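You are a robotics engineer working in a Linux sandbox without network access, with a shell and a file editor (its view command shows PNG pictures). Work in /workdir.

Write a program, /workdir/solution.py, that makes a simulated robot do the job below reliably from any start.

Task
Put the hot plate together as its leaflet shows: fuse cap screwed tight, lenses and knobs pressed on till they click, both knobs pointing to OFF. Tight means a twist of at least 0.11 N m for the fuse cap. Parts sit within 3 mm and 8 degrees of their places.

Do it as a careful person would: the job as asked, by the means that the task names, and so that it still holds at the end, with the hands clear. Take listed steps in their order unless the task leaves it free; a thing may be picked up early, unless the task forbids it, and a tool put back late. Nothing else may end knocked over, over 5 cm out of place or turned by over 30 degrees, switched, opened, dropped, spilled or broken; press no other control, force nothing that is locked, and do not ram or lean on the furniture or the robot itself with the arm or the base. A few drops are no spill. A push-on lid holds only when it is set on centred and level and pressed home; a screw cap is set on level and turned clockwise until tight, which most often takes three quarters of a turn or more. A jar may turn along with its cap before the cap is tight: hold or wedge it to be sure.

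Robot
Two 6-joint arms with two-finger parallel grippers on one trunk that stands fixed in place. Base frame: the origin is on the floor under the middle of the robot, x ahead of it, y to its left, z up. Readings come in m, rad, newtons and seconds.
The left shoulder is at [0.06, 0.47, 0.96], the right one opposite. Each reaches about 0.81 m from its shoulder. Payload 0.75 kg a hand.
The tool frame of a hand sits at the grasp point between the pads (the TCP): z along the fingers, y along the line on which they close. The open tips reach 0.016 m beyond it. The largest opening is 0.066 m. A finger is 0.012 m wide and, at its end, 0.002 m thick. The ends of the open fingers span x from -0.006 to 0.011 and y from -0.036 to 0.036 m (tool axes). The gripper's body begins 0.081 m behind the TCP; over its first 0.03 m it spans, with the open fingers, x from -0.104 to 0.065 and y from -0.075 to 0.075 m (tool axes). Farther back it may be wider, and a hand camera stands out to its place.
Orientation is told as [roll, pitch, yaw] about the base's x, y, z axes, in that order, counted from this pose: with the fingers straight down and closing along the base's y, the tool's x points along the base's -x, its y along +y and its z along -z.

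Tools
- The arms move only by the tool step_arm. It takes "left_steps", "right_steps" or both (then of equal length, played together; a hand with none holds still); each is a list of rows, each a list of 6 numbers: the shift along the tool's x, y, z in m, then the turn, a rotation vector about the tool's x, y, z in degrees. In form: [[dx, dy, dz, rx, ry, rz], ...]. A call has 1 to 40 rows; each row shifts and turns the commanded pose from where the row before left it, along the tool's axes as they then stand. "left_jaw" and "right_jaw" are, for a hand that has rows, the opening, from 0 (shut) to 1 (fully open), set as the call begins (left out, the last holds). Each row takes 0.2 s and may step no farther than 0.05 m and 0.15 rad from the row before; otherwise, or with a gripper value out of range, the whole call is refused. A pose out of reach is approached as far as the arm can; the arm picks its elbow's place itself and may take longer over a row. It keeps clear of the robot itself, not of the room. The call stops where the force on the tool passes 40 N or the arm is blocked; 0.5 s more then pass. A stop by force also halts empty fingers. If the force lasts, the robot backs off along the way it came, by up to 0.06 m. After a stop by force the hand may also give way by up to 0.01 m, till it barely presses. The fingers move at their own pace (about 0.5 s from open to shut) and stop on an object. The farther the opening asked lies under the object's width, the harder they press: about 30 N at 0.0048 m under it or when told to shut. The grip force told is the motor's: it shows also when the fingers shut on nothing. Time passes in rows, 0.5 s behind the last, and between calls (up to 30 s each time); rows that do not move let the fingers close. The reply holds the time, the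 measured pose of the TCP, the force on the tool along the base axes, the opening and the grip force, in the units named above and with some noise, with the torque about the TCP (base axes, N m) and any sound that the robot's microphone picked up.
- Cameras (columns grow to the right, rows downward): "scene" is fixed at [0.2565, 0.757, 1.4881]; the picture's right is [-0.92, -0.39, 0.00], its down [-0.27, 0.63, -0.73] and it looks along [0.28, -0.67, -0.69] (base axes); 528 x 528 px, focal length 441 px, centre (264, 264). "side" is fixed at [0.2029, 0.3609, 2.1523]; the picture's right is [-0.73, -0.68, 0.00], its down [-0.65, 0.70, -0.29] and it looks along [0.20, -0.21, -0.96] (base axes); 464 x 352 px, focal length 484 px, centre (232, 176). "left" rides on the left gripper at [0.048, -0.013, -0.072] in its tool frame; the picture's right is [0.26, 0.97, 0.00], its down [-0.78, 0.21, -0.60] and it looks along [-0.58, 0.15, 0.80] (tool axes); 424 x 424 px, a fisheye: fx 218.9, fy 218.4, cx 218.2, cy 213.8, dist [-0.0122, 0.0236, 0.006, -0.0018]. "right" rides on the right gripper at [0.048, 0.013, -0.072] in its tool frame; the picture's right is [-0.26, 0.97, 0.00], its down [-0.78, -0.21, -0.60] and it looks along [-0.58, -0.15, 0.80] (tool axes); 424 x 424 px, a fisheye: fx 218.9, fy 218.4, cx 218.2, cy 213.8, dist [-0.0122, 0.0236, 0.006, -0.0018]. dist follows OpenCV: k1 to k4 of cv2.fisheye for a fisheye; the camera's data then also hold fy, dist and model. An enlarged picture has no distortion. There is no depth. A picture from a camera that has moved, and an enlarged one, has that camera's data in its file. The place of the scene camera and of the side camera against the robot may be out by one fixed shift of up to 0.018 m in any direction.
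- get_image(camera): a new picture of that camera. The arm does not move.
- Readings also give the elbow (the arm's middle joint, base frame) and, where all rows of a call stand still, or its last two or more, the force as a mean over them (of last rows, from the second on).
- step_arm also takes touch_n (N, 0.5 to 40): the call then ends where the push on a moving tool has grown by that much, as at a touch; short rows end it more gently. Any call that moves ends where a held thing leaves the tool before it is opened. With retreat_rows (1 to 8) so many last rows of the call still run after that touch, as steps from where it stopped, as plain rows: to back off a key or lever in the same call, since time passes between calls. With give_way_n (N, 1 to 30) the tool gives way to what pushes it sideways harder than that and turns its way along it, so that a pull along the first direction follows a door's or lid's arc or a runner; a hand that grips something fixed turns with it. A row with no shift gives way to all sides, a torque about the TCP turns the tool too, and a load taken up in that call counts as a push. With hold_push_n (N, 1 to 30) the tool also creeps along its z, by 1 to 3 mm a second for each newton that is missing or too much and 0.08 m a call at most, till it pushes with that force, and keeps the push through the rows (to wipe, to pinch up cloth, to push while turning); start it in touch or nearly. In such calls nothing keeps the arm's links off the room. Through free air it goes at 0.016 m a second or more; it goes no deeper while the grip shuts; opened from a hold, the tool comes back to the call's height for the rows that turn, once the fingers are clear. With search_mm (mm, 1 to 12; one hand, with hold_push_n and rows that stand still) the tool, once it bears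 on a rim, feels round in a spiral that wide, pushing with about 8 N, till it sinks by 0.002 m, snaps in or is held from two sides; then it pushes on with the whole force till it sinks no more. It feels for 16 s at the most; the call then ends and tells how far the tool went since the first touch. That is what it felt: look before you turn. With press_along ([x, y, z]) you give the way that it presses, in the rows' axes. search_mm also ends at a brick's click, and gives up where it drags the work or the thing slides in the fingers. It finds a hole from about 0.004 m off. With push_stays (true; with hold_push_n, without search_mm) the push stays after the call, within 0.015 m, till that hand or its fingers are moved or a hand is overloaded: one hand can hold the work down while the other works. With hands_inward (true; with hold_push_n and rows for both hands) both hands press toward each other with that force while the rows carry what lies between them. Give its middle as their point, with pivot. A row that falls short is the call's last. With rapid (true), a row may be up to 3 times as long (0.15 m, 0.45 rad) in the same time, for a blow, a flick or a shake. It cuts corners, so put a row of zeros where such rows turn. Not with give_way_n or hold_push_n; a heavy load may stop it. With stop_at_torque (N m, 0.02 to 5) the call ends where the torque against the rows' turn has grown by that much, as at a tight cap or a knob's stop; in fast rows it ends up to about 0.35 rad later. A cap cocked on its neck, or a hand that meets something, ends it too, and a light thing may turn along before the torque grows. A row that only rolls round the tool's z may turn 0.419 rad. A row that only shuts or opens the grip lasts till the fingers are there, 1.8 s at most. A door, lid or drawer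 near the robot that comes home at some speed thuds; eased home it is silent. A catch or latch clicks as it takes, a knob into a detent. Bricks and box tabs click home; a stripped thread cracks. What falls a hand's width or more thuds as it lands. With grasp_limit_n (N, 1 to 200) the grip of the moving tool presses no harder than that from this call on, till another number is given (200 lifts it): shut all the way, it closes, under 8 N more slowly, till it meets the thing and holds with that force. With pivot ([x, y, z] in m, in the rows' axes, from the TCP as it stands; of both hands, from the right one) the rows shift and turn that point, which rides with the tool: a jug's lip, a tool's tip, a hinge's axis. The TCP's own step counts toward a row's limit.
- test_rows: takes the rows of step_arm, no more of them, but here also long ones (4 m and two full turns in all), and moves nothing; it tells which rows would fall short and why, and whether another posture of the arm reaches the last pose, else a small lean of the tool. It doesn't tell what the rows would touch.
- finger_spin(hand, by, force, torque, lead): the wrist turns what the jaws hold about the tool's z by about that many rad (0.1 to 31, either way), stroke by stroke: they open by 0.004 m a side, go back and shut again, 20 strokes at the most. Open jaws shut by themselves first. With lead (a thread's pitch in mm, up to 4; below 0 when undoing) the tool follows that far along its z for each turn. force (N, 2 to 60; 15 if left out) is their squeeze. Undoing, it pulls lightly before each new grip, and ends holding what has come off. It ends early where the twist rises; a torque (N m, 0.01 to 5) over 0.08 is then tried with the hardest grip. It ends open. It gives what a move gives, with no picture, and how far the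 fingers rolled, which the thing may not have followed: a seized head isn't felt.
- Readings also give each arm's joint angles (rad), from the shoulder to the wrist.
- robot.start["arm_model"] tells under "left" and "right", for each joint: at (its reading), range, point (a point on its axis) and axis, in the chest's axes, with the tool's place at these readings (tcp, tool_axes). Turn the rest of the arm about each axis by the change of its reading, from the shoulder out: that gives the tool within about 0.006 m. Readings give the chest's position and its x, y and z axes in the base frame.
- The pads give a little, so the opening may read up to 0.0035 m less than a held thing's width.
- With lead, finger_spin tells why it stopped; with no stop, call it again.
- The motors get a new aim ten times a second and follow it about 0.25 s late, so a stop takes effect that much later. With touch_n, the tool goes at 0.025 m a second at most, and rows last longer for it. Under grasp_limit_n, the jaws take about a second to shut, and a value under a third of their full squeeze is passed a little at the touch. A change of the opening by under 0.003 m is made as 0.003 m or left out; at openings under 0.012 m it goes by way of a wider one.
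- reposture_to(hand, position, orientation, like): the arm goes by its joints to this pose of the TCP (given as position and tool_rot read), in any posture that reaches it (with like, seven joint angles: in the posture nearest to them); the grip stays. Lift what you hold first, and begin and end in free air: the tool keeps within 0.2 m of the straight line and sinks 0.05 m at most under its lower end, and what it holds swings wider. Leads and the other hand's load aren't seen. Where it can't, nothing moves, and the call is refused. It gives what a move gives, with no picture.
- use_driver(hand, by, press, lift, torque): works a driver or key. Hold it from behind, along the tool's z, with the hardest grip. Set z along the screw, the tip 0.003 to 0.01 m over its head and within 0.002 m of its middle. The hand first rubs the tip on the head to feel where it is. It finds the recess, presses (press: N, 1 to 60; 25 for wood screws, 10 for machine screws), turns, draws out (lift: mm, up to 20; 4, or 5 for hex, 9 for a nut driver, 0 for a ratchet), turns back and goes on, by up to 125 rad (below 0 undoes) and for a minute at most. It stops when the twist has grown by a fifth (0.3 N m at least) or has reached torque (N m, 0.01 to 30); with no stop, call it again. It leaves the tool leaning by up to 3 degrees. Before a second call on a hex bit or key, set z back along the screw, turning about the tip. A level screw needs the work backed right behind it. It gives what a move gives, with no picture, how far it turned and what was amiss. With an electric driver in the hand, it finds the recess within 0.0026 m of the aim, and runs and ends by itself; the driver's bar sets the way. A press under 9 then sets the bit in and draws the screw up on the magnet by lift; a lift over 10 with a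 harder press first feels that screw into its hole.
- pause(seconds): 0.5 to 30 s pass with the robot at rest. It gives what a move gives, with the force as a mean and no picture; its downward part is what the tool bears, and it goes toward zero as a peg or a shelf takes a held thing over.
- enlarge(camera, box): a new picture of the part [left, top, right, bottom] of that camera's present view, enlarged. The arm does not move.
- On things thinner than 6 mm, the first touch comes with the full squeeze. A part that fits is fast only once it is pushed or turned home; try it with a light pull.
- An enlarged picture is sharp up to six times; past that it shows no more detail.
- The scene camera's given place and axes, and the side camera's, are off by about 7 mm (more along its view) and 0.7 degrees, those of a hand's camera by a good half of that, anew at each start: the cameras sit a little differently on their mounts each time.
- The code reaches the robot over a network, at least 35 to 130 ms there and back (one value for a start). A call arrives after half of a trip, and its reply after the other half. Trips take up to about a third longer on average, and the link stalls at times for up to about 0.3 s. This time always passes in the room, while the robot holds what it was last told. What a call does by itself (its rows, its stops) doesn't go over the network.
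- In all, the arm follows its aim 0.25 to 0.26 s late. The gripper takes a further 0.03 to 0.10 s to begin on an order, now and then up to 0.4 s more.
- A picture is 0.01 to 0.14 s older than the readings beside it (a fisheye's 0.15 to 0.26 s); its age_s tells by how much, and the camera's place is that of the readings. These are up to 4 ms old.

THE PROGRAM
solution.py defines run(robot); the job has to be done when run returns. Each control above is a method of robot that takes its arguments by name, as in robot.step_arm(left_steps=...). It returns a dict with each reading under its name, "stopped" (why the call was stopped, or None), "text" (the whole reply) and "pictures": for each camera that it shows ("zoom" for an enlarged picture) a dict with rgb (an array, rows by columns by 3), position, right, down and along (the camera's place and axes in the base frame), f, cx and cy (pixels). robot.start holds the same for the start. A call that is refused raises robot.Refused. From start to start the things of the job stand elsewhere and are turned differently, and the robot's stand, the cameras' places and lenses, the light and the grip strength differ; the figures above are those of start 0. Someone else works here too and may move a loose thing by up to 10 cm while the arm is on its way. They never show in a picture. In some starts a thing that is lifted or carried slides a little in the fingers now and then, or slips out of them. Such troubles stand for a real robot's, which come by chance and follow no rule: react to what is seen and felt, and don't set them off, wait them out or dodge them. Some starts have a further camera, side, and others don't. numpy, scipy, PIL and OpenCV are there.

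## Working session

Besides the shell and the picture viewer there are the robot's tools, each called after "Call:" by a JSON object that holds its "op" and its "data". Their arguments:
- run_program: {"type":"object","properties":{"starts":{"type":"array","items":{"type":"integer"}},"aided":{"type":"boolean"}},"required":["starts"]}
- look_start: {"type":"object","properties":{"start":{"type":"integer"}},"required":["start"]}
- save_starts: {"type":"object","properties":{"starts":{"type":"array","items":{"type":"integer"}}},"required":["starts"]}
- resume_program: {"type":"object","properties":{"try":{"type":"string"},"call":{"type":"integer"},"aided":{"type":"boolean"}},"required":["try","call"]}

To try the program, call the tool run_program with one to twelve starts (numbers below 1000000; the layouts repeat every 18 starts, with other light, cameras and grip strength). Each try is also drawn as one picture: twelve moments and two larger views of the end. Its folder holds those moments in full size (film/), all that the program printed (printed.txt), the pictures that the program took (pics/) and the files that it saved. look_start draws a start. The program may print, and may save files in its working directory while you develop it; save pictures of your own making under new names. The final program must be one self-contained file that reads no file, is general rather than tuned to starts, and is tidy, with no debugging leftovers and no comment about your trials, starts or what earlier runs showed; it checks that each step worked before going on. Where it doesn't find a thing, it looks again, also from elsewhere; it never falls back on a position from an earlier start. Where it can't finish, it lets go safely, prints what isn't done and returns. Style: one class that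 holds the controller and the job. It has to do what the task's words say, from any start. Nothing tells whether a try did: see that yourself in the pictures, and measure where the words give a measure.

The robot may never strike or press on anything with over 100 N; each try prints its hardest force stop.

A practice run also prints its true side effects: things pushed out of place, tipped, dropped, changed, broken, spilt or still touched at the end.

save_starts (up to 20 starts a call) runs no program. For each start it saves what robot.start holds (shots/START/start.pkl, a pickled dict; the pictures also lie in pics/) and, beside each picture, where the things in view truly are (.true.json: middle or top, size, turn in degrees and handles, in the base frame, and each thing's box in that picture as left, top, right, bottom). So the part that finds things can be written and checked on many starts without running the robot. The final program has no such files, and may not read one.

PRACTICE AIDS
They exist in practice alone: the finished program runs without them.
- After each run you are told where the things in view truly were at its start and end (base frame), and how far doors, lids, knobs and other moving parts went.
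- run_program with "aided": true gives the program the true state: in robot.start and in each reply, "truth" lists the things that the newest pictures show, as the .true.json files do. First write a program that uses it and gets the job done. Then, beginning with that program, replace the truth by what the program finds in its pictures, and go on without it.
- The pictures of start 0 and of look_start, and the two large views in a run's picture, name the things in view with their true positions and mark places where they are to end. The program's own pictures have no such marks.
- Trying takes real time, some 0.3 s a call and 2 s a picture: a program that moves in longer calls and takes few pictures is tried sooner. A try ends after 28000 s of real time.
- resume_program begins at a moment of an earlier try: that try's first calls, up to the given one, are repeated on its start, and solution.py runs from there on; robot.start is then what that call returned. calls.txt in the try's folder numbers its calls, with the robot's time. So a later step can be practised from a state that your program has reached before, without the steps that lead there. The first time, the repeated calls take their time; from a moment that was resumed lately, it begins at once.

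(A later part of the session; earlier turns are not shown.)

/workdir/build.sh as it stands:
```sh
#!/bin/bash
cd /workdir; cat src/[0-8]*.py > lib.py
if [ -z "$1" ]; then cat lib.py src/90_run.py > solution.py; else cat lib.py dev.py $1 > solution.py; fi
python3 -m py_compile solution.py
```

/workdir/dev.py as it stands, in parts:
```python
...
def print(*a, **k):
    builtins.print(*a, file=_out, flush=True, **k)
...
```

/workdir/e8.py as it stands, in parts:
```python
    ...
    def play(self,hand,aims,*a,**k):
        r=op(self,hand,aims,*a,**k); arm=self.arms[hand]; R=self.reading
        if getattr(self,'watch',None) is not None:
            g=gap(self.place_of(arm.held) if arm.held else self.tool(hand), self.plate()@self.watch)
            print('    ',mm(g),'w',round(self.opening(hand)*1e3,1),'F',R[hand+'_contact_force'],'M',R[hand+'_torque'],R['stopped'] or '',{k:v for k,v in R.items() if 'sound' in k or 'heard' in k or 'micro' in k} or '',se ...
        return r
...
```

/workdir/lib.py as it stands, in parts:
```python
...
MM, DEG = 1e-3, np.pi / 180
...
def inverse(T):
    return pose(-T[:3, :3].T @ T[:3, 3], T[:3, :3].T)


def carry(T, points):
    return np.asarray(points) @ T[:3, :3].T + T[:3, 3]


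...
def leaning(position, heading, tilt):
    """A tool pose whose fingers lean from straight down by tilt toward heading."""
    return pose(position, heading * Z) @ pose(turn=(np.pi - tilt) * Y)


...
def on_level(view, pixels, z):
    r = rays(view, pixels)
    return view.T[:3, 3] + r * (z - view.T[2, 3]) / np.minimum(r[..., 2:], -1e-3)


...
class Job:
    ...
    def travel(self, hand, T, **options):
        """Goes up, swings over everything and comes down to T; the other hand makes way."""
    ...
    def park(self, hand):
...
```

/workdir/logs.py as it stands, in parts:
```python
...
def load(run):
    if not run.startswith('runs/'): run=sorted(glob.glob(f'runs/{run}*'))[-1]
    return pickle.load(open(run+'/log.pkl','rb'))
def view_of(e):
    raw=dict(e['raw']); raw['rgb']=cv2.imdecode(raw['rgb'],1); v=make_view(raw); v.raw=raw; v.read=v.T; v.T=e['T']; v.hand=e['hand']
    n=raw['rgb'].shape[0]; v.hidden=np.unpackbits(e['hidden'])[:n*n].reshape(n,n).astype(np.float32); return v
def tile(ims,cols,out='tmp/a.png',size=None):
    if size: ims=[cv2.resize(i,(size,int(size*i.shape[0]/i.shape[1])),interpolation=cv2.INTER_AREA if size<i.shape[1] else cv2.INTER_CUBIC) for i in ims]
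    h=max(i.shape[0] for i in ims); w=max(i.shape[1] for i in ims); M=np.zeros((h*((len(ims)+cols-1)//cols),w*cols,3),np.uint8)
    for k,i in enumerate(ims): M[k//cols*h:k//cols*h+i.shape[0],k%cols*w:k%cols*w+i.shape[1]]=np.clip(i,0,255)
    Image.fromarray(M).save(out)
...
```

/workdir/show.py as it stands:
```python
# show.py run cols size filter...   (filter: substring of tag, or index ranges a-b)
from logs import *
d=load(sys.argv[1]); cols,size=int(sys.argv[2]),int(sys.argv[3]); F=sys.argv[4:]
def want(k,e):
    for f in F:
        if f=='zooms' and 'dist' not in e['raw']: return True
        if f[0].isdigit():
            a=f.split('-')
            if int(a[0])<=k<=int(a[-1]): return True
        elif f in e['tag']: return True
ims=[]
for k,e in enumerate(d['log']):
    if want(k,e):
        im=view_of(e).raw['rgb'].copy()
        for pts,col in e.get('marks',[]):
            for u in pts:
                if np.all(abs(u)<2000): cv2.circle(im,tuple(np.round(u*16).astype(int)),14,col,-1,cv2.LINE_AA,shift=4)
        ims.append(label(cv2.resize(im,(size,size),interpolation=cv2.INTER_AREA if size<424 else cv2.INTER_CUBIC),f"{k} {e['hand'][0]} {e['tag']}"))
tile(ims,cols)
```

```bash
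cd /workdir && python3 show.py 015 3 424 80 82 42 47 56 67; python3 - <<'E'
from logs import *
d=load('015'); C=d['calls']
for k,c in enumerate(C):
    r=c['reply']
    if 'heard' in r or r['stopped']: print(k,c['tag'],r.get('heard'),r['stopped'],r['left_grip_width'],r['right_grip_width'],r['left_contact_force'],r['left_position'])
for tag in ('fuse','fuse cap'):
  print(tag)
  for a,c in zip(C,C[1:]):
    if c['tag']==tag:
        h='left'; print('  daim',((c[h][0]-a[h][0])*1e3).round(1),'dq',((c[h][1]-a[h][1])*1e3).round(1),'lag',((c[h][0]-c[h][1])*1e3).round(1))
E
```

```text
227 red lens snap None 0.0151 0.0385 [3.6, -3.2, 17.4] [0.4155, 0.2166, 0.8362]
232 red lens pop None 0.014 0.0385 [4.6, -2.8, 0.6] [0.4148, 0.2172, 0.8302]
233 red lens snap None 0.0231 0.0385 [-0.9, 0.6, -0.6] [0.4153, 0.2186, 0.8302]
260 green lens snap None 0.0148 0.0385 [-0.5, 1.3, 20.8] [0.4156, 0.0253, 0.8382]
265 green lens pop stopped in row 3 (left hand): the force on the tool passed its limit at 40 N (the readings are from after the stop); the commanded pose is now the measured one 0.0143 0.0385 [0.6, -0.4, 2.8] [0.4152, 0.0255, 0.8294]
267 green lens snap None 0.0231 0.0385 [-0.7, 0.1, 0.7] [0.4166, 0.0263, 0.8296]
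295 red lens snap None 0.0234 0.0151 [2.9, -0.5, -0.2] [0.3185, 0.4723, 1.0208]
fuse
  daim [0. 0. 0. 0. 0. 0.] dq [-0.3 -0.2  0.1  0.8  0.1 -0.2] lag [ 1.  -6.8 -1.8 -0.8 -0.2 -1.2]
  daim [ 999.7  916.4 -606.7  -23.5 -266.3  -61.1] dq [ 996.1  916.  -611.   -28.3 -263.9  -61.3] lag [ 4.5 -6.4  2.5  4.  -2.6 -1. ]
  daim [ -6.2  44.6  26.9   7.9 -57.6  -3.5] dq [ -2.7  28.   31.9   6.8 -61.3  -4. ] lag [ 1.  10.3 -2.5  5.   1.  -0.5]
  daim [  5.7 -24.5 -10.9   3.9   7.2   0. ] dq [ 1.5  0.2  0.6  1.5  6.5 -0. ] lag [  5.2 -14.3 -14.    7.4   1.7  -0.5]
  daim [ 1.2 -2.6 -4.5  0.  -7.3  0. ] dq [ 0.3 -1.  -3.3  6.6 -1.9 -1.8] lag [  6.1 -15.9 -15.2   0.8  -3.8   1.4]
  daim [  0.9  40.9  13.9  -7.2 -30.    7.4] dq [  2.   12.    0.6  -3.  -30.3   3.2] lag [ 5.  13.  -1.9 -3.4 -3.5  5.6]
  daim [-4.1 11.4  7.7  0.  -5.6  0. ] dq [-0.1 14.6  6.4 -5.6 -3.2  5.7] lag [ 1.1  9.7 -0.6  2.3 -6.  -0.2]
  daim [ -1.  -25.2   0.    7.5  -2.4  -9.5] dq [-2.2  0.4  3.6  9.  -3.8 -6.8] lag [  2.3 -15.9  -4.2   0.8  -4.5  -2.9]
  daim [ 4.3 -3.6 -9.4 -7.5  0.   0. ] dq [-0.9 -2.9  0.2 -8.5 -2.5 -5.5] lag [  7.5 -16.6 -13.8   1.8  -2.1   2.6]
  daim [ 2.2  0.  -2.6  7.   7.9 10.7] dq [ 4.2 -0.4 -3.5  0.5  2.1 10.5] lag [  5.5 -16.3 -12.9   8.3   3.8   2.8]
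  daim [0. 0. 0. 0. 0. 0.] dq [-1.4 -0.4 -1.5  8.   5.4 -5. ] lag [  6.9 -15.9 -11.4   0.3  -1.6   7.8]
  daim [  0.  -49.6 -22.6   0.   72.2   4.6] dq [  0.3 -46.5 -26.3  -0.5  74.    9. ] lag [  6.6 -18.9  -7.7   0.7  -3.4   3.4]
  daim [-134.6  131.7 -385.   -13.4  261.9   38.3] dq [-133.9  102.2 -392.   -13.7  264.3   34.5] lag [ 5.9 10.6 -0.7  1.  -5.8  7.3]
  daim [-16.   25.2   8.1  31.5  -0.7 -29.9] dq [ -4.1  26.5   9.5  32.   -8.9 -15.9] lag [-6.   9.2 -2.1  0.6  2.5 -6.7]
  daim [-4.5  0.   0.   0.  -3.6  0. ] dq [-4.2  4.9  0.2  2.9  0.6 -4.3] lag [-6.3  4.4 -2.3 -2.3 -1.8 -2.4]
  daim [  0.  -25.7   0.   -6.7  -4.2   0. ] dq [-0.9  0.5 -3.1  0.1  0.6 -0.5] lag [ -5.3 -21.9   0.8  -9.1  -6.6  -1.9]
  daim [ 0.  -4.2  9.4 -3.8 -4.9  0. ] dq [-0.2 -0.2 -0.5 -6.9 -2.8  0.4] lag [ -5.2 -25.9  10.7  -6.   -8.7  -2.4]
  daim [ 3.8 -4.   2.9  6.1 -2.1  0. ] dq [ 0.1 -2.7  5.2  4.  -4.4 -0.4] lag [ -1.4 -27.1   8.4  -3.8  -6.4  -2. ]
  daim [  1.7  -2.1  14.    0.  -17.3   0. ] dq [  3.9  -0.6   6.7   0.2 -14.5   3. ] lag [ -3.7 -28.6  15.7  -4.   -9.3  -5. ]
  daim [-5.2  0.  10.   0.  -7.2  0. ] dq [ -2.8  -3.9  19.1   0.  -15.6   0.2] lag [ -6.1 -24.7   6.7  -4.1  -0.9  -5.2]
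  daim [  0.   29.6 -10.6   0.    0.    0. ] dq [ 0.3  3.6 -4.  -0.9  0.8  0.3] lag [-6.5  1.2  0.  -3.2 -1.8 -5.5]
  daim [ 0.   4.7  0.   0.  -3.5  0. ] dq [ 0.   2.1 -1.  -0.  -0.5  0. ] lag [-6.5  3.8  1.  -3.2 -4.8 -5.5]
  daim [ 6.5 -3.8 -1.   3.2  4.8  5.5] dq [ 0.3  1.1 -0.3 -0.1  0.2  3.2] lag [-0.3 -1.1  0.3  0.1 -0.2 -3.2]
  daim [0. 0. 0. 0. 0. 0.] dq [-0.5  0.3 -0.1  5.2  0.4  0.7] lag [ 0.2 -1.3  0.5 -5.1 -0.6 -3.9]
  daim [  0.5 -22.4  -6.4  -8.3   9.9  -4.5] dq [ 0.5  0.2  0.  -8.7  7.3 -2.1] lag [  0.2 -23.9  -5.9  -4.6   2.1  -6.2]
  daim [  0.  -11.7 -20.2   6.3  23.8   6.2] dq [  0.8 -10.  -21.3   4.1  26.    1.7] lag [ -0.6 -25.5  -4.9  -2.5  -0.1  -1.7]
  daim [ -3.8 -19.1 -45.1  -4.1  61.3   2.1] dq [ -0.1 -19.2 -44.6  -0.4  63.   -0.3] lag [ -4.3 -25.3  -5.4  -6.1  -1.7   0.7]
fuse cap
  daim [  186.3   102.4   151.2   -24.3  -237.6 -1697.8] dq [  185.7    63.7   151.9   -29.3  -245.4 -1687.3] lag [-3.8 13.3 -6.1 -1.1  6.  -9.7]
  daim [ -7.8  48.9   9.9  20.2 -40.2  -9.7] dq [-12.9  58.   -0.4  19.3 -24.3 -19.6] lag [ 1.3  4.2  4.3 -0.3 -9.9  0.2]
  daim [ -1.3 -30.7   4.1   9.7 -12.4  -6.6] dq [-0.4 -0.1  0.1  4.2 -8.8 -1. ] lag [  0.4 -26.5   8.3   5.2 -13.5  -5.4]
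  daim [-0.9 -8.6  4.1  5.5 -3.6 -5.6] dq [  0.7  -6.4   0.6   6.6  -4.8 -11.3] lag [ -1.2 -28.7  11.9   4.1 -12.3   0.3]
  daim [-1.6 -2.3  3.6  0.   0.   9.7] dq [-3.4 -6.3  3.7  7.1 -4.2  0.5] lag [  0.6 -24.7  11.8  -3.   -8.1   9.5]
  daim [  4.9  26.    0.  -11.2   9.3   5.3] dq [  1.2  -1.1   0.9 -10.6   3.3   6.7] lag [ 4.3  2.4 11.  -3.6 -2.   8.1]
  daim [0.7 5.1 0.  0.  2.  0. ] dq [ 0.3  4.   2.5 -0.   7.5  2. ] lag [ 4.7  3.5  8.5 -3.5 -7.5  6.2]
  daim [  0.    0.  -10.3   0.   -9.5   0. ] dq [ 1.1  1.7 -2.7 -0.6 -9.1  1.7] lag [ 3.6  1.8  0.9 -2.9 -7.9  4.4]
  daim [ -3.7  33.6  15.    6.6 -39.2 -10.2] dq [ -0.4  29.6   7.1   4.3 -42.2  -3.5] lag [ 0.3  5.8  8.8 -0.6 -4.9 -2.3]
  daim [ 0.   8.3  1.7  0.  -2.1  0. ] dq [ 0.3 15.3 -0.9 -0.   2.7  0.3] lag [ 0.  -1.2 11.4 -0.6 -9.7 -2.5]
  daim [  0.  -29.    2.7   0.   -8.9   0. ] dq [ 0.   0.4 -0.3 -0.4 -0.3 -0.9] lag [ -0.  -30.6  14.5  -0.2 -18.3  -1.6]
  daim [ 0.  -7.4  3.1  0.  -4.6  0. ] dq [  0.2  -9.7  -0.3   1.9 -11.   -1.5] lag [ -0.2 -28.3  17.8  -2.1 -11.9  -0.1]
  daim [ 0.  24.2  3.4  0.  10.4  0. ] dq [-0.  -1.1  5.9 -1.7  4.   0.2] lag [-0.2 -3.  15.3 -0.4 -5.5 -0.3]
  daim [ 0.   3.3 -9.5  0.   2.4  0. ] dq [ 0.   1.  -6.3  0.2 12.1 -0.4] lag [ -0.2  -0.7  12.1  -0.6 -15.1   0.1]
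  daim [0. 0. 0. 0. 0. 0.] dq [-0.1 -0.1  0.1  0.5 -4.9  0.3] lag [ -0.1  -0.7  12.   -1.1 -10.2  -0.2]
  daim [  0.  -70.9 -14.1  -0.7  67.    5.7] dq [ -1.2 -46.3  -4.7   0.6  63.1  -0.4] lag [  1.1 -25.3   2.7  -2.5  -6.3   5.9]
  daim [-166.7  -59.9  -91.4  -22.5  168.9 1723.1] dq [-168.8  -84.7 -108.5  -19.6  176.7 1720.3] lag [  3.1  -0.4  19.8  -5.3 -14.2   8.6]
  daim [  5.  -17.9  46.9  -7.7 -51.8   7.1] dq [  8.2  -0.7  70.5  -8.1 -71.4   8.4] lag [ -0.1 -17.6  -3.8  -5.    5.4   7.4]
  daim [ -4.6  -2.9 -10.4  -3.5   0.    5.4] dq [-0.2  1.7 -5.9 -7.8  2.5 13.4] lag [ -4.5 -22.2  -8.3  -0.7   3.   -0.7]
  daim [ -0.7   0.   15.6   6.8 -17.2 -11.6] dq [-1.  -0.7 -0.1  5.6 -8.5 -2.8] lag [ -4.3 -21.5   7.4   0.4  -5.7  -9.5]
  daim [ 0.   0.   8.   0.  -3.6  0. ] dq [ -0.2  -0.1  12.2  -0.1 -10.8  -0.2] lag [ -4.  -21.4   3.2   0.5   1.5  -9.3]
  daim [0.  5.5 0.  0.  0.  0. ] dq [-0.2 -0.1 10.3 -0.1 -9.2 -0.2] lag [ -3.8 -15.8  -7.1   0.6  10.8  -9. ]
  daim [ 3.7 11.7  0.   0.  -9.1  0. ] dq [ 0.8  8.9  0.8  0.1  2.7 -3.1] lag [ -0.9 -13.   -7.8   0.4  -1.1  -5.9]
  daim [  0.    0.   12.7   0.  -26.2   0. ] dq [  1.1   1.    7.   -0.3 -28.7   0.7] lag [ -1.9 -14.   -2.2   0.7   1.4  -6.6]
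  daim [  0.   12.2 -19.2   0.   15.8   0. ] dq [ 0.1  6.6 -4.4 -0.1  7.7 -3.3] lag [ -2.1  -8.5 -17.    0.8   9.4  -3.3]
  daim [ 0.   5.2  0.   0.  -8.3  0. ] dq [-0.3  4.1 -6.5  0.1  4.5  0.4] lag [ -1.8  -7.4 -10.5   0.7  -3.4  -3.7]
  daim [  0.    2.7  12.4   0.  -12.5   0. ] dq [ -1.2   3.9   4.   -1.9 -14.   -0. ] lag [-0.6 -8.5 -2.   2.6 -1.9 -3.7]
  daim [0.  6.4 0.  0.  0.  0. ] dq [-0.   0.1  0.4 -0.  -1.2 -0. ] lag [-0.6 -2.2 -2.4  2.6 -0.6 -3.7]
  daim [ 0.   6.9 -9.4  0.   6.1  0. ] dq [-0.2  1.9 -3.9  0.5  5.5  1.9] lag [-0.5  2.8 -7.9  2.1 -0.  -5.6]
  daim [ 0.5 -2.8  7.9 -2.1  0.   5.6] dq [ 0.2  0.5 -1.3 -0.6  0.8  2.7] lag [-0.2 -0.5  1.3  0.6 -0.8 -2.7]
  daim [0. 0. 0. 0. 0. 0.] dq [ 1.2 12.6  2.5  0.1 -3.5  0.5] lag [ -1.4 -13.1  -1.3   0.4   2.7  -3.2]
  daim [ -4.2 -39.4 -14.3   0.   17.1  -4.6] dq [ -0.1  -6.1 -10.2   0.   21.7   0.2] lag [ -5.5 -46.4  -5.3   0.4  -1.9  -8.1]
  daim [ -1.1 -20.9  -7.2   0.   11.1  -1. ] dq [ -5.3 -24.3  -1.5   3.    3.   -4.5] lag [ -1.4 -43.1 -11.1  -2.6   6.2  -4.5]
  daim [  7.1 -21.  -40.2  -6.   66.9   7.2] dq [  2.9 -21.9 -35.7  -2.4  62.8   2.1] lag [  2.9 -42.1 -15.5  -6.2  10.3   0.6]
```

View /workdir/tmp/a.png

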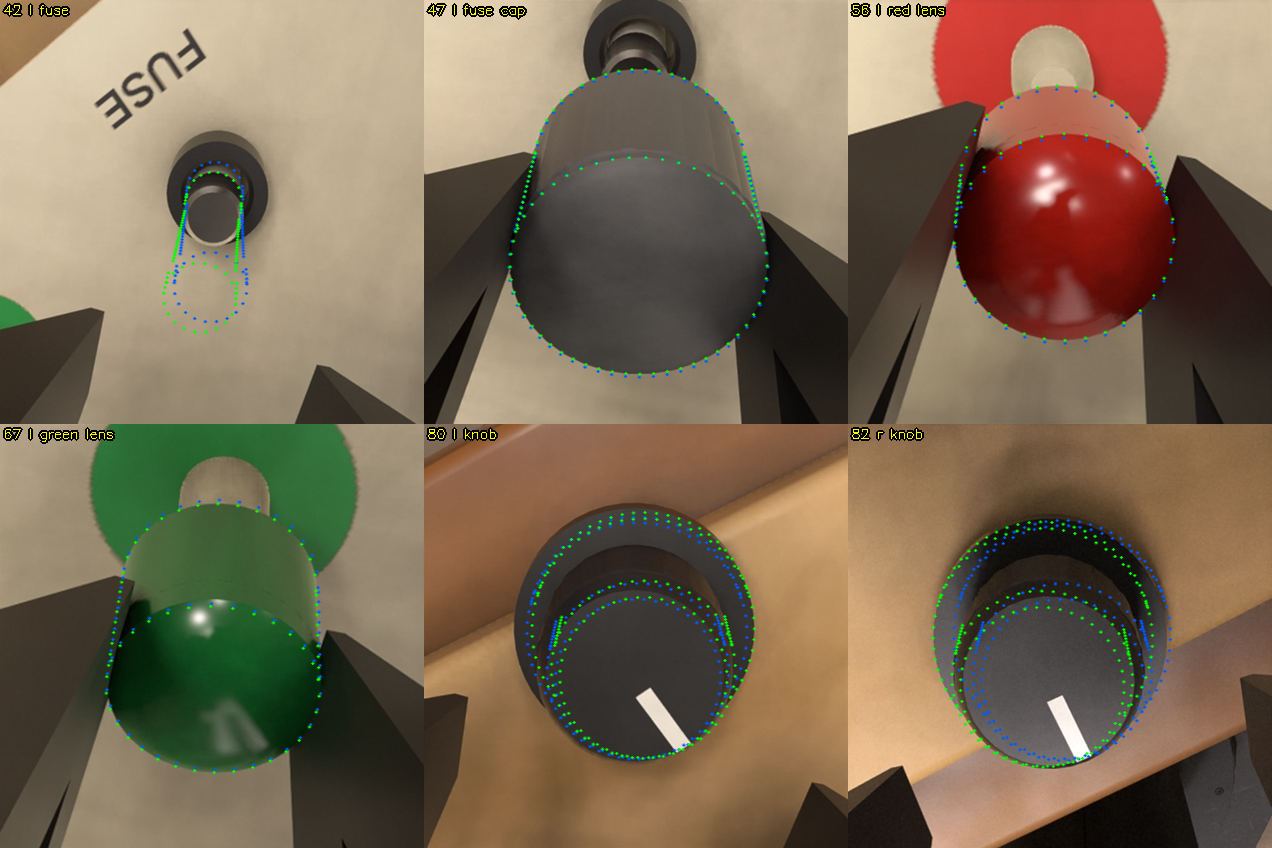

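```bash
cd /workdir
cat > e9.py <<'E'
def body(j):
    h='left'; a=j.arms[h]; j.park('right')
    j.travel(h,leaning([.43,.1,.95],-45*DEG,10*DEG),rest=1)
    def step(d,detour=None):
        d=np.array(d)*1e-3; q=a.q.copy(); aims=[a.aim+d]
        if detour is not None: aims=[a.aim+d+np.array(detour)*1e-3,a.aim+d]
        j.play(h,aims,rest=1); return (a.q-q)*1e3
    for name,det in (('plain',None),('detour',[0,-10,0,0,0,0])):
        step([0,30,0,0,0,0])
        for k,size,n in ((4,2,8),(2,3,8),(0,1,6),(3,3,4),(1,2,6)):
            print(name,'joint',k)
            R=[]
            for s in (1,-1) if k!=1 else (1,):
                for i in range(n): R.append(step(s*size*np.eye(6)[k],det))
            print(np.array(R).T.round(1))
E
./build.sh e9.py
cat > t5.py <<'E'
from logs import *
d=load('015'); ims=[]
for k in (80,82):
    e=d['log'][k]; v=view_of(e); f=e['fits'][0]
    im=np.clip(255*(v.raw['rgb']/255.)**.5*1.3,0,255).astype(np.uint8); ims.append(cv2.resize(im[40:380,50:390],(680,680),interpolation=cv2.INTER_CUBIC))
    print(carry(inverse(f['start']),v.T[:3,3]),v.f)
tile(ims,2)
E
python3 t5.py
```

```text
[-0.037  0.025  0.134] [822.5 822.5]
[-0.039  0.018  0.141] [832. 832.]
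```

Call:
{"op": "run_program", "data": {"starts": [9], "aided": true}}

```text
start 9: the program ran to its end; ended at 139 s after 120 calls; force stops 0; side effects: none; picture: runs/016_start9/film.png
truly, at the start (base frame, m): large chrome bowl middle [0.38, 0.37, 0.768], turned -90.0 degrees; large heating element middle [0.558, 0.37, 0.77], turned -90.0 degrees; small chrome bowl middle [0.379, -0.282, 0.768], turned 120.0 degrees; small heating element middle [0.558, -0.26, 0.77], turned -90.0 degrees; cartridge fuse middle [0.327, 0.075, 0.776], turned -90.0 degrees; control knob middle [0.304, 0.155, 0.763], turned -80.0 degrees; control knob middle [0.307, -0.126, 0.763], turned 87.0 degrees; red lamp lens middle [0.3, 0.099, 0.76], turned -77.0 degrees; red lamp lens middle [0.351, 0.15, 0.76], turned 171.0 degrees; green lamp lens middle [0.327, -0.07, 0.76], turned -90.0 degrees; fuse cap middle [0.343, 0.019, 0.764], turned 32.0 degrees; hot plate middle [0.512, 0.055, 0.788], turned -90.0 degrees; hot plate parts board middle [0.475, 0.055, 0.755], turned -90.0 degrees; hot plate leaflet middle [0.777, 0.237, 0.873], turned -88.0 degrees
truly, at the end (base frame, m): large chrome bowl middle [0.38, 0.37, 0.768], turned -90.0 degrees; large heating element middle [0.558, 0.37, 0.77], turned -90.0 degrees; small chrome bowl middle [0.379, -0.282, 0.768], turned 120.0 degrees; small heating element middle [0.558, -0.26, 0.77], turned -90.0 degrees; cartridge fuse middle [0.327, 0.075, 0.776], turned -90.0 degrees; control knob middle [0.304, 0.155, 0.763], turned -80.0 degrees; control knob middle [0.307, -0.126, 0.763], turned 87.0 degrees; red lamp lens middle [0.3, 0.099, 0.76], turned -77.0 degrees; red lamp lens middle [0.351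, 0.15, 0.76], turned 171.0 degrees; green lamp lens middle [0.327, -0.07, 0.76], turned -90.0 degrees; fuse cap middle [0.343, 0.019, 0.764], turned 32.0 degrees; hot plate middle [0.512, 0.055, 0.788], turned -90.0 degrees; hot plate parts board middle [0.475, 0.055, 0.755], turned -90.0 degrees; bamboo tray middle [0.45, -0.52, 0.755], turned -90.0 degrees; hot plate leaflet middle [0.777, 0.237, 0.873], turned -88.0 degrees; palm brush middle [0.655, -0.47, 0.771], turned -90.0 degrees
```

```bash
cd /workdir && cat runs/016*/out.txt
```

```text
plain joint 4
[[-0.3 -0.  -0.  -0.  -0.1 -0.   0.3 -0.   0.1  0.1 -0.1 -0.  -0.   0.1 -0.   0.1]
 [ 6.4  0.1  0.3  0.1  0.2  0.3  0.1  0.5  0.1  1.5  0.   0.1  0.1 -0.4  0.1  0.1]
 [-6.  -0.2 -0.5 -0.2  0.   0.1 -0.8 -1.  -0.1 -2.2  0.6  0.  -0.2  0.2  0.  -0.1]
 [-0.1 -0.  -0.  -0.   0.4  0.   0.1  0.   0.   0.  -0.   0.  -0.   0.   0.   0. ]
 [11.  -0.1  0.  -0.4  0.2 -0.2  8.8  0.6 -0.1  2.3 -5.7 -0.1 -0.1 -4.9 -0.1 -0.1]
 [-0.2 -0.   0.   0.  -0.1  0.   0.1 -0.   0.   0.  -0.   0.  -0.   0.   0.   0. ]]
plain joint 2
[[-0.  -0.2  0.2 -0.3  0.   0.2  0.   0.1 -0.2  0.2 -0.   0.  -0.   0.3  0.1 -0.3]
 [ 0.1  1.1 -0.3 -0.3 -0.   0.9  0.   0.3  0.4  0.7 -0.2  0.2 -0.1  0.4  0.3  0.2]
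 [-0.1  2.   6.5  4.2  0.3  0.4  0.   1.  -0.1 -0.7  0.5 -0.4 -2.7 -5.2 -2.9 -3.6]
 [-0.  -0.1  0.1 -0.1  0.   0.1  0.   0.  -0.1 -0.4 -0.   0.   0.   0.1  0.  -0.1]
 [-1.1 -4.2 -3.2  0.2  0.   8.2  0.  -2.8 -0.3  1.6 -5.4  1.8  1.7  2.1  0.3  0.8]
 [ 0.  -0.1  0.1 -0.1  0.   0.1  0.   0.  -0.1  0.2  0.  -0.  -0.   0.1  0.  -0.1]]
plain joint 0
[[-0.   0.1  0.7  0.3  0.7  0.9  0.7  0.   0.   0.  -0.   0. ]
 [ 0.  -0.1  0.5 -0.1  0.2 -0.3  0.1  0.2  0.   0.1  0.1  0. ]
 [-0.3 -0.2 -1.2 -0.  -0.4  0.3  0.  -0.2  0.  -0.1  0.   0. ]
 [-0.   0.  -0.   0.1 -0.  -0.1  0.4 -0.   0.   0.1  0.   0. ]
 [-0.   0.   0.5 -0.7  0.1 -0.6 -0.1  0.1  0.  -2.5 -0.1  0. ]
 [-0.   0.  -1.6  0.1 -0.6  0.5 -0.7  0.   0.   0.5  0.   0. ]]
plain joint 3
[[ 0.  -3.6 -0.1 -0.4  0.1 -0.1  0.5  0. ]
 [ 0.  -0.7  0.2  0.4 -0.1  0.1 -0.9  0.3]
 [ 0.   1.7  0.2  0.2 -0.  -0.1  0.9  0.4]
 [ 0.   6.9 -0.   5.2  0.  -0.  -8.8  0. ]
 [ 0.  -3.6 -0.1  2.5 -0.7 -0.1 -2.7 -0.1]
 [ 0.  -5.  -0.   5.4  0.  -0.   0.8  0. ]]
plain joint 1
[[ 0.1 -0.1  0.  -0.   0.   0. ]
 [-0.1  0.1  0.5 -0.3  2.3  0.3]
 [ 0.1 -0.1  0.1  1.2 -0.9 -0.4]
 [ 0.  -0.   0.   0.   0.   0. ]
 [ 0.1  2.9 -0.  -2.3  3.1  1.7]
 [ 0.  -0.   0.  -0.   0.   0. ]]
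detour joint 4
[[ 0.3 -0.1 -0.1  0.1 -0.1 -0.1 -0.   0.  -0.  -0.1 -0.1  0.1  0.2 -0.4 -0.   0.2]
 [ 4.9  0.3  1.1  0.1  0.1  1.1 -0.2  0.3  0.2  0.2 -0.1 -0.2  0.5  0.2  0.1  0.2]
 [ 0.4 -0.5 -0.2 -0.2 -0.1 -3.  -0.8  1.8  0.2  3.5  1.2  0.7 -2.9 -0.3 -0.4  0.4]
 [-0.   0.1 -0.  -0.1 -0.  -0.   0.   0.  -0.  -0.  -0.   0.2 -0.1  0.  -0.   0.1]
 [ 3.9  3.2  2.7  4.3 -0.1  4.8  2.1 -1.7 -3.5 -3.4 -0.8 -6.8  5.6 -5.2 -0.9 -6.3]
 [-0.3  0.4 -0.  -0.4 -0.  -0.  -0.   0.   0.  -0.  -0.   0.5 -0.4  0.3  0.   0.1]]
detour joint 2
[[ 0.3  0.1 -0.1 -0.1 -0.3  0.   0.   0.1  0.1 -0.1  0.   0.1  0.3 -0.3 -0.3  0.1]
 [ 0.2 -0.2  0.1  0.8 -0.2  0.   1.  -0.   0.1  0.1 -0.1 -0.1  0.4 -0.1  0.7 -0.2]
 [ 4.   3.   0.4 -1.1  4.1  3.8 -0.6  4.1  0.1 -0.1  0.1 -0.6 -3.7 -3.1 -3.7 -3.4]
 [-0.   0.  -0.   0.1 -0.2  0.   0.1  0.   0.  -0.   0.   0.   0.1 -0.1 -0.2  0.2]
 [ 6.5 -1.5 -0.   1.9 -5.3 -0.8  6.3 -2.  -1.4 -2.1  3.5 -0.8 -1.2  2.7 -0.  -4.1]
 [-0.3  0.  -0.   0.4 -0.6  0.   0.5  0.   0.  -0.  -0.   0.   0.1 -0.1 -0.6  0.5]]
detour joint 0
[[-0.  -0.1 -0.1  0.7  1.3  2.1  0.   0.  -0.2  0.  -0.1 -1.6]
 [-0.2 -0.1  0.4 -0.1  0.3 -0.4  0.2 -0.   0.8  0.2 -0.   0.2]
 [-1.4 -0.1 -5.4  0.2 -0.8  0.7 -2.2  0.2 -4.  -0.5 -0.3  1.6]
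 [-0.   0.3 -0.  -0.   0.1  0.  -0.   0.1 -0.1  0.  -0.  -0.3]
 [-1.4  3.7  2.7 -1.1  0.9 -0.9  5.1 -5.6  5.9  0.9 -3.  -1.7]
 [-0.  -4.6 -0.  -0.6  0.7  0.1  0.   0.5 -0.1  0.  -0.   2.2]]
detour joint 3
[[-0.2 -1.3  0.   0.1  0.3  0.  -0.1 -0.3]
 [-0.1  0.3 -0.   0.4  0.2  0.1  0.1 -0.1]
 [ 3.9 -0.5  0.1 -1.5 -0.6  0.1 -0.2  0. ]
 [-0.1  6.3  0.   0.  -0.9  0.  -0.  -7.1]
 [-1.6  5.6 -3.6 -0.2  1.1 -3.7  3.5 -1.9]
 [-0.1 -3.2 -0.   0.   0.3 -0.  -0.   1.5]]
detour joint 1
[[ 0.1 -0.   0.  -0.  -0.1  0.1]
 [ 0.7  0.5  0.5  0.2  6.8  2.3]
 [-1.5 -0.3 -0.5  0.2  0.1 -1.1]
 [ 0.   0.  -0.   0.  -0.   0. ]
 [ 4.4 -3.8  3.6 -3.8  5.6 -1.7]
 [ 0.   0.  -0.   0.  -0.   0. ]]
```

View /workdir/tmp/a.png

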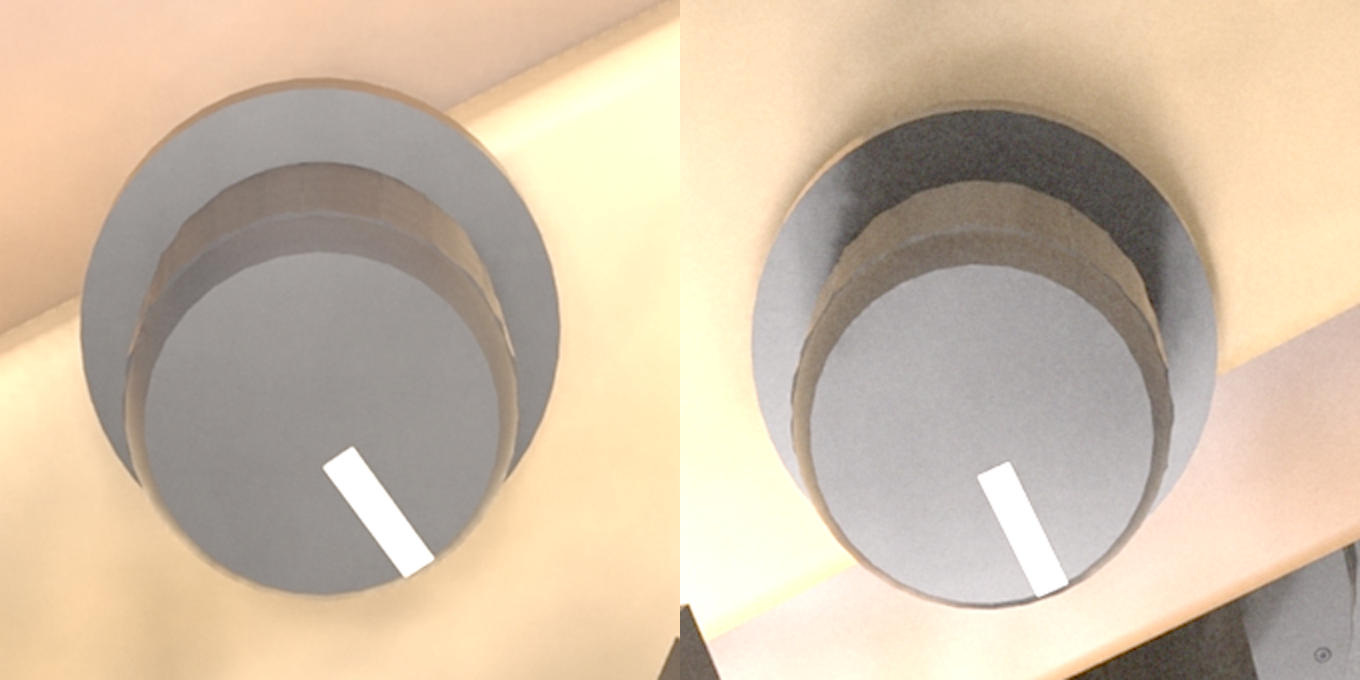

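```bash
cd /workdir && cat > t5.py <<'E'
from logs import *
from scipy.optimize import least_squares
d=load('015')
# hand-picked points (in the 2x crops)
P={80:dict(skirt_top=[(81,330),(100,235),(170,143),(320,87),(470,143),(540,235),(560,330),(545,420),(105,430)],skirt_bot=[(320,78),(230,99),(410,98)],body_bot=[(320,162),(230,188),(410,188),(175,238)],body_top=[(320,214),(230,240),(410,238),(125,410),(517,405)],top=[(320,251),(145,420),(499,420),(320,594),(200,295),(440,295)]),
   82:dict(skirt_top=[(752,345),(775,250),(840,163),(985,110),(1120,158),(1195,250),(1217,345),(1200,440)],skirt_bot=[(985,101),(900,121),(1070,119)],body_bot=[(985,180),(900,205),(1070,205)],body_top=[(985,230),(900,253),(1070,253),(791,420),(1173,420)],top=[(985,264),(811,430),(1154,430),(985,602),(860,312),(1100,305)])}
V={k:(view_of(d['log'][k]),d['log'][k]['fits'][0]['start']) for k in P}
def res(x,fix):
    out=[]
    circ=dict(skirt_top=(x[0],x[1]),skirt_bot=(x[0],0),body_bot=(x[2],x[1]),body_top=(x[3],x[4]),top=(x[5],22))
    for i,k in enumerate(P):
        v,T=V[k]; c=T[:3,3]+x[6+3*i:9+3*i]*MM
        for n,pts in P[k].items():
            u=np.array(pts,float); u[:,0]-=680*i; u=(u+.5)/2-.5+[50,40]
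            w=on_level(v,u,c[2]+circ[n][1]*MM); out+=list(np.linalg.norm(w[:,:2]-c[:2],axis=1)/MM-circ[n][0])
        out.append(x[8+3*i]*fix)
    return np.array(out)
for fix in (3,.03):
    r=least_squares(res,[17.5,3,13,13,19,12,0,0,0,0,0,0],args=(fix,)); print(r.x.round(2),np.std(r.fun))
E
python3 t5.py; python3 - <<'E'
import glob,json
S=set()
for f in glob.glob('/workdir/shots/*/pics/*scene.true.json'):
    for x in json.load(open(f))['things']:
        if 'knob' in x['name']: S.add((tuple(x['size']),x['tilt'],tuple(x['foot_top_z'])))
print(S)
E
```

```text
[18.82  4.57 13.98 14.04 19.67 12.52 -0.64 -0.12  0.02  0.49  1.84 -0.02] 0.12554397205944332
[19.22  4.16 14.24 14.33 19.7  12.78  0.02 -0.44 -1.64 -0.42  2.38 -3.31] 0.10320885541451529
{((0.035, 0.035, 0.022), 28, (0.738, 0.779)), ((0.035, 0.035, 0.022), 32, (0.738, 0.781)), ((0.035, 0.035, 0.022), 31, (0.74, 0.777)), ((0.035, 0.035, 0.022), 0, (0.752, 0.774))}
```

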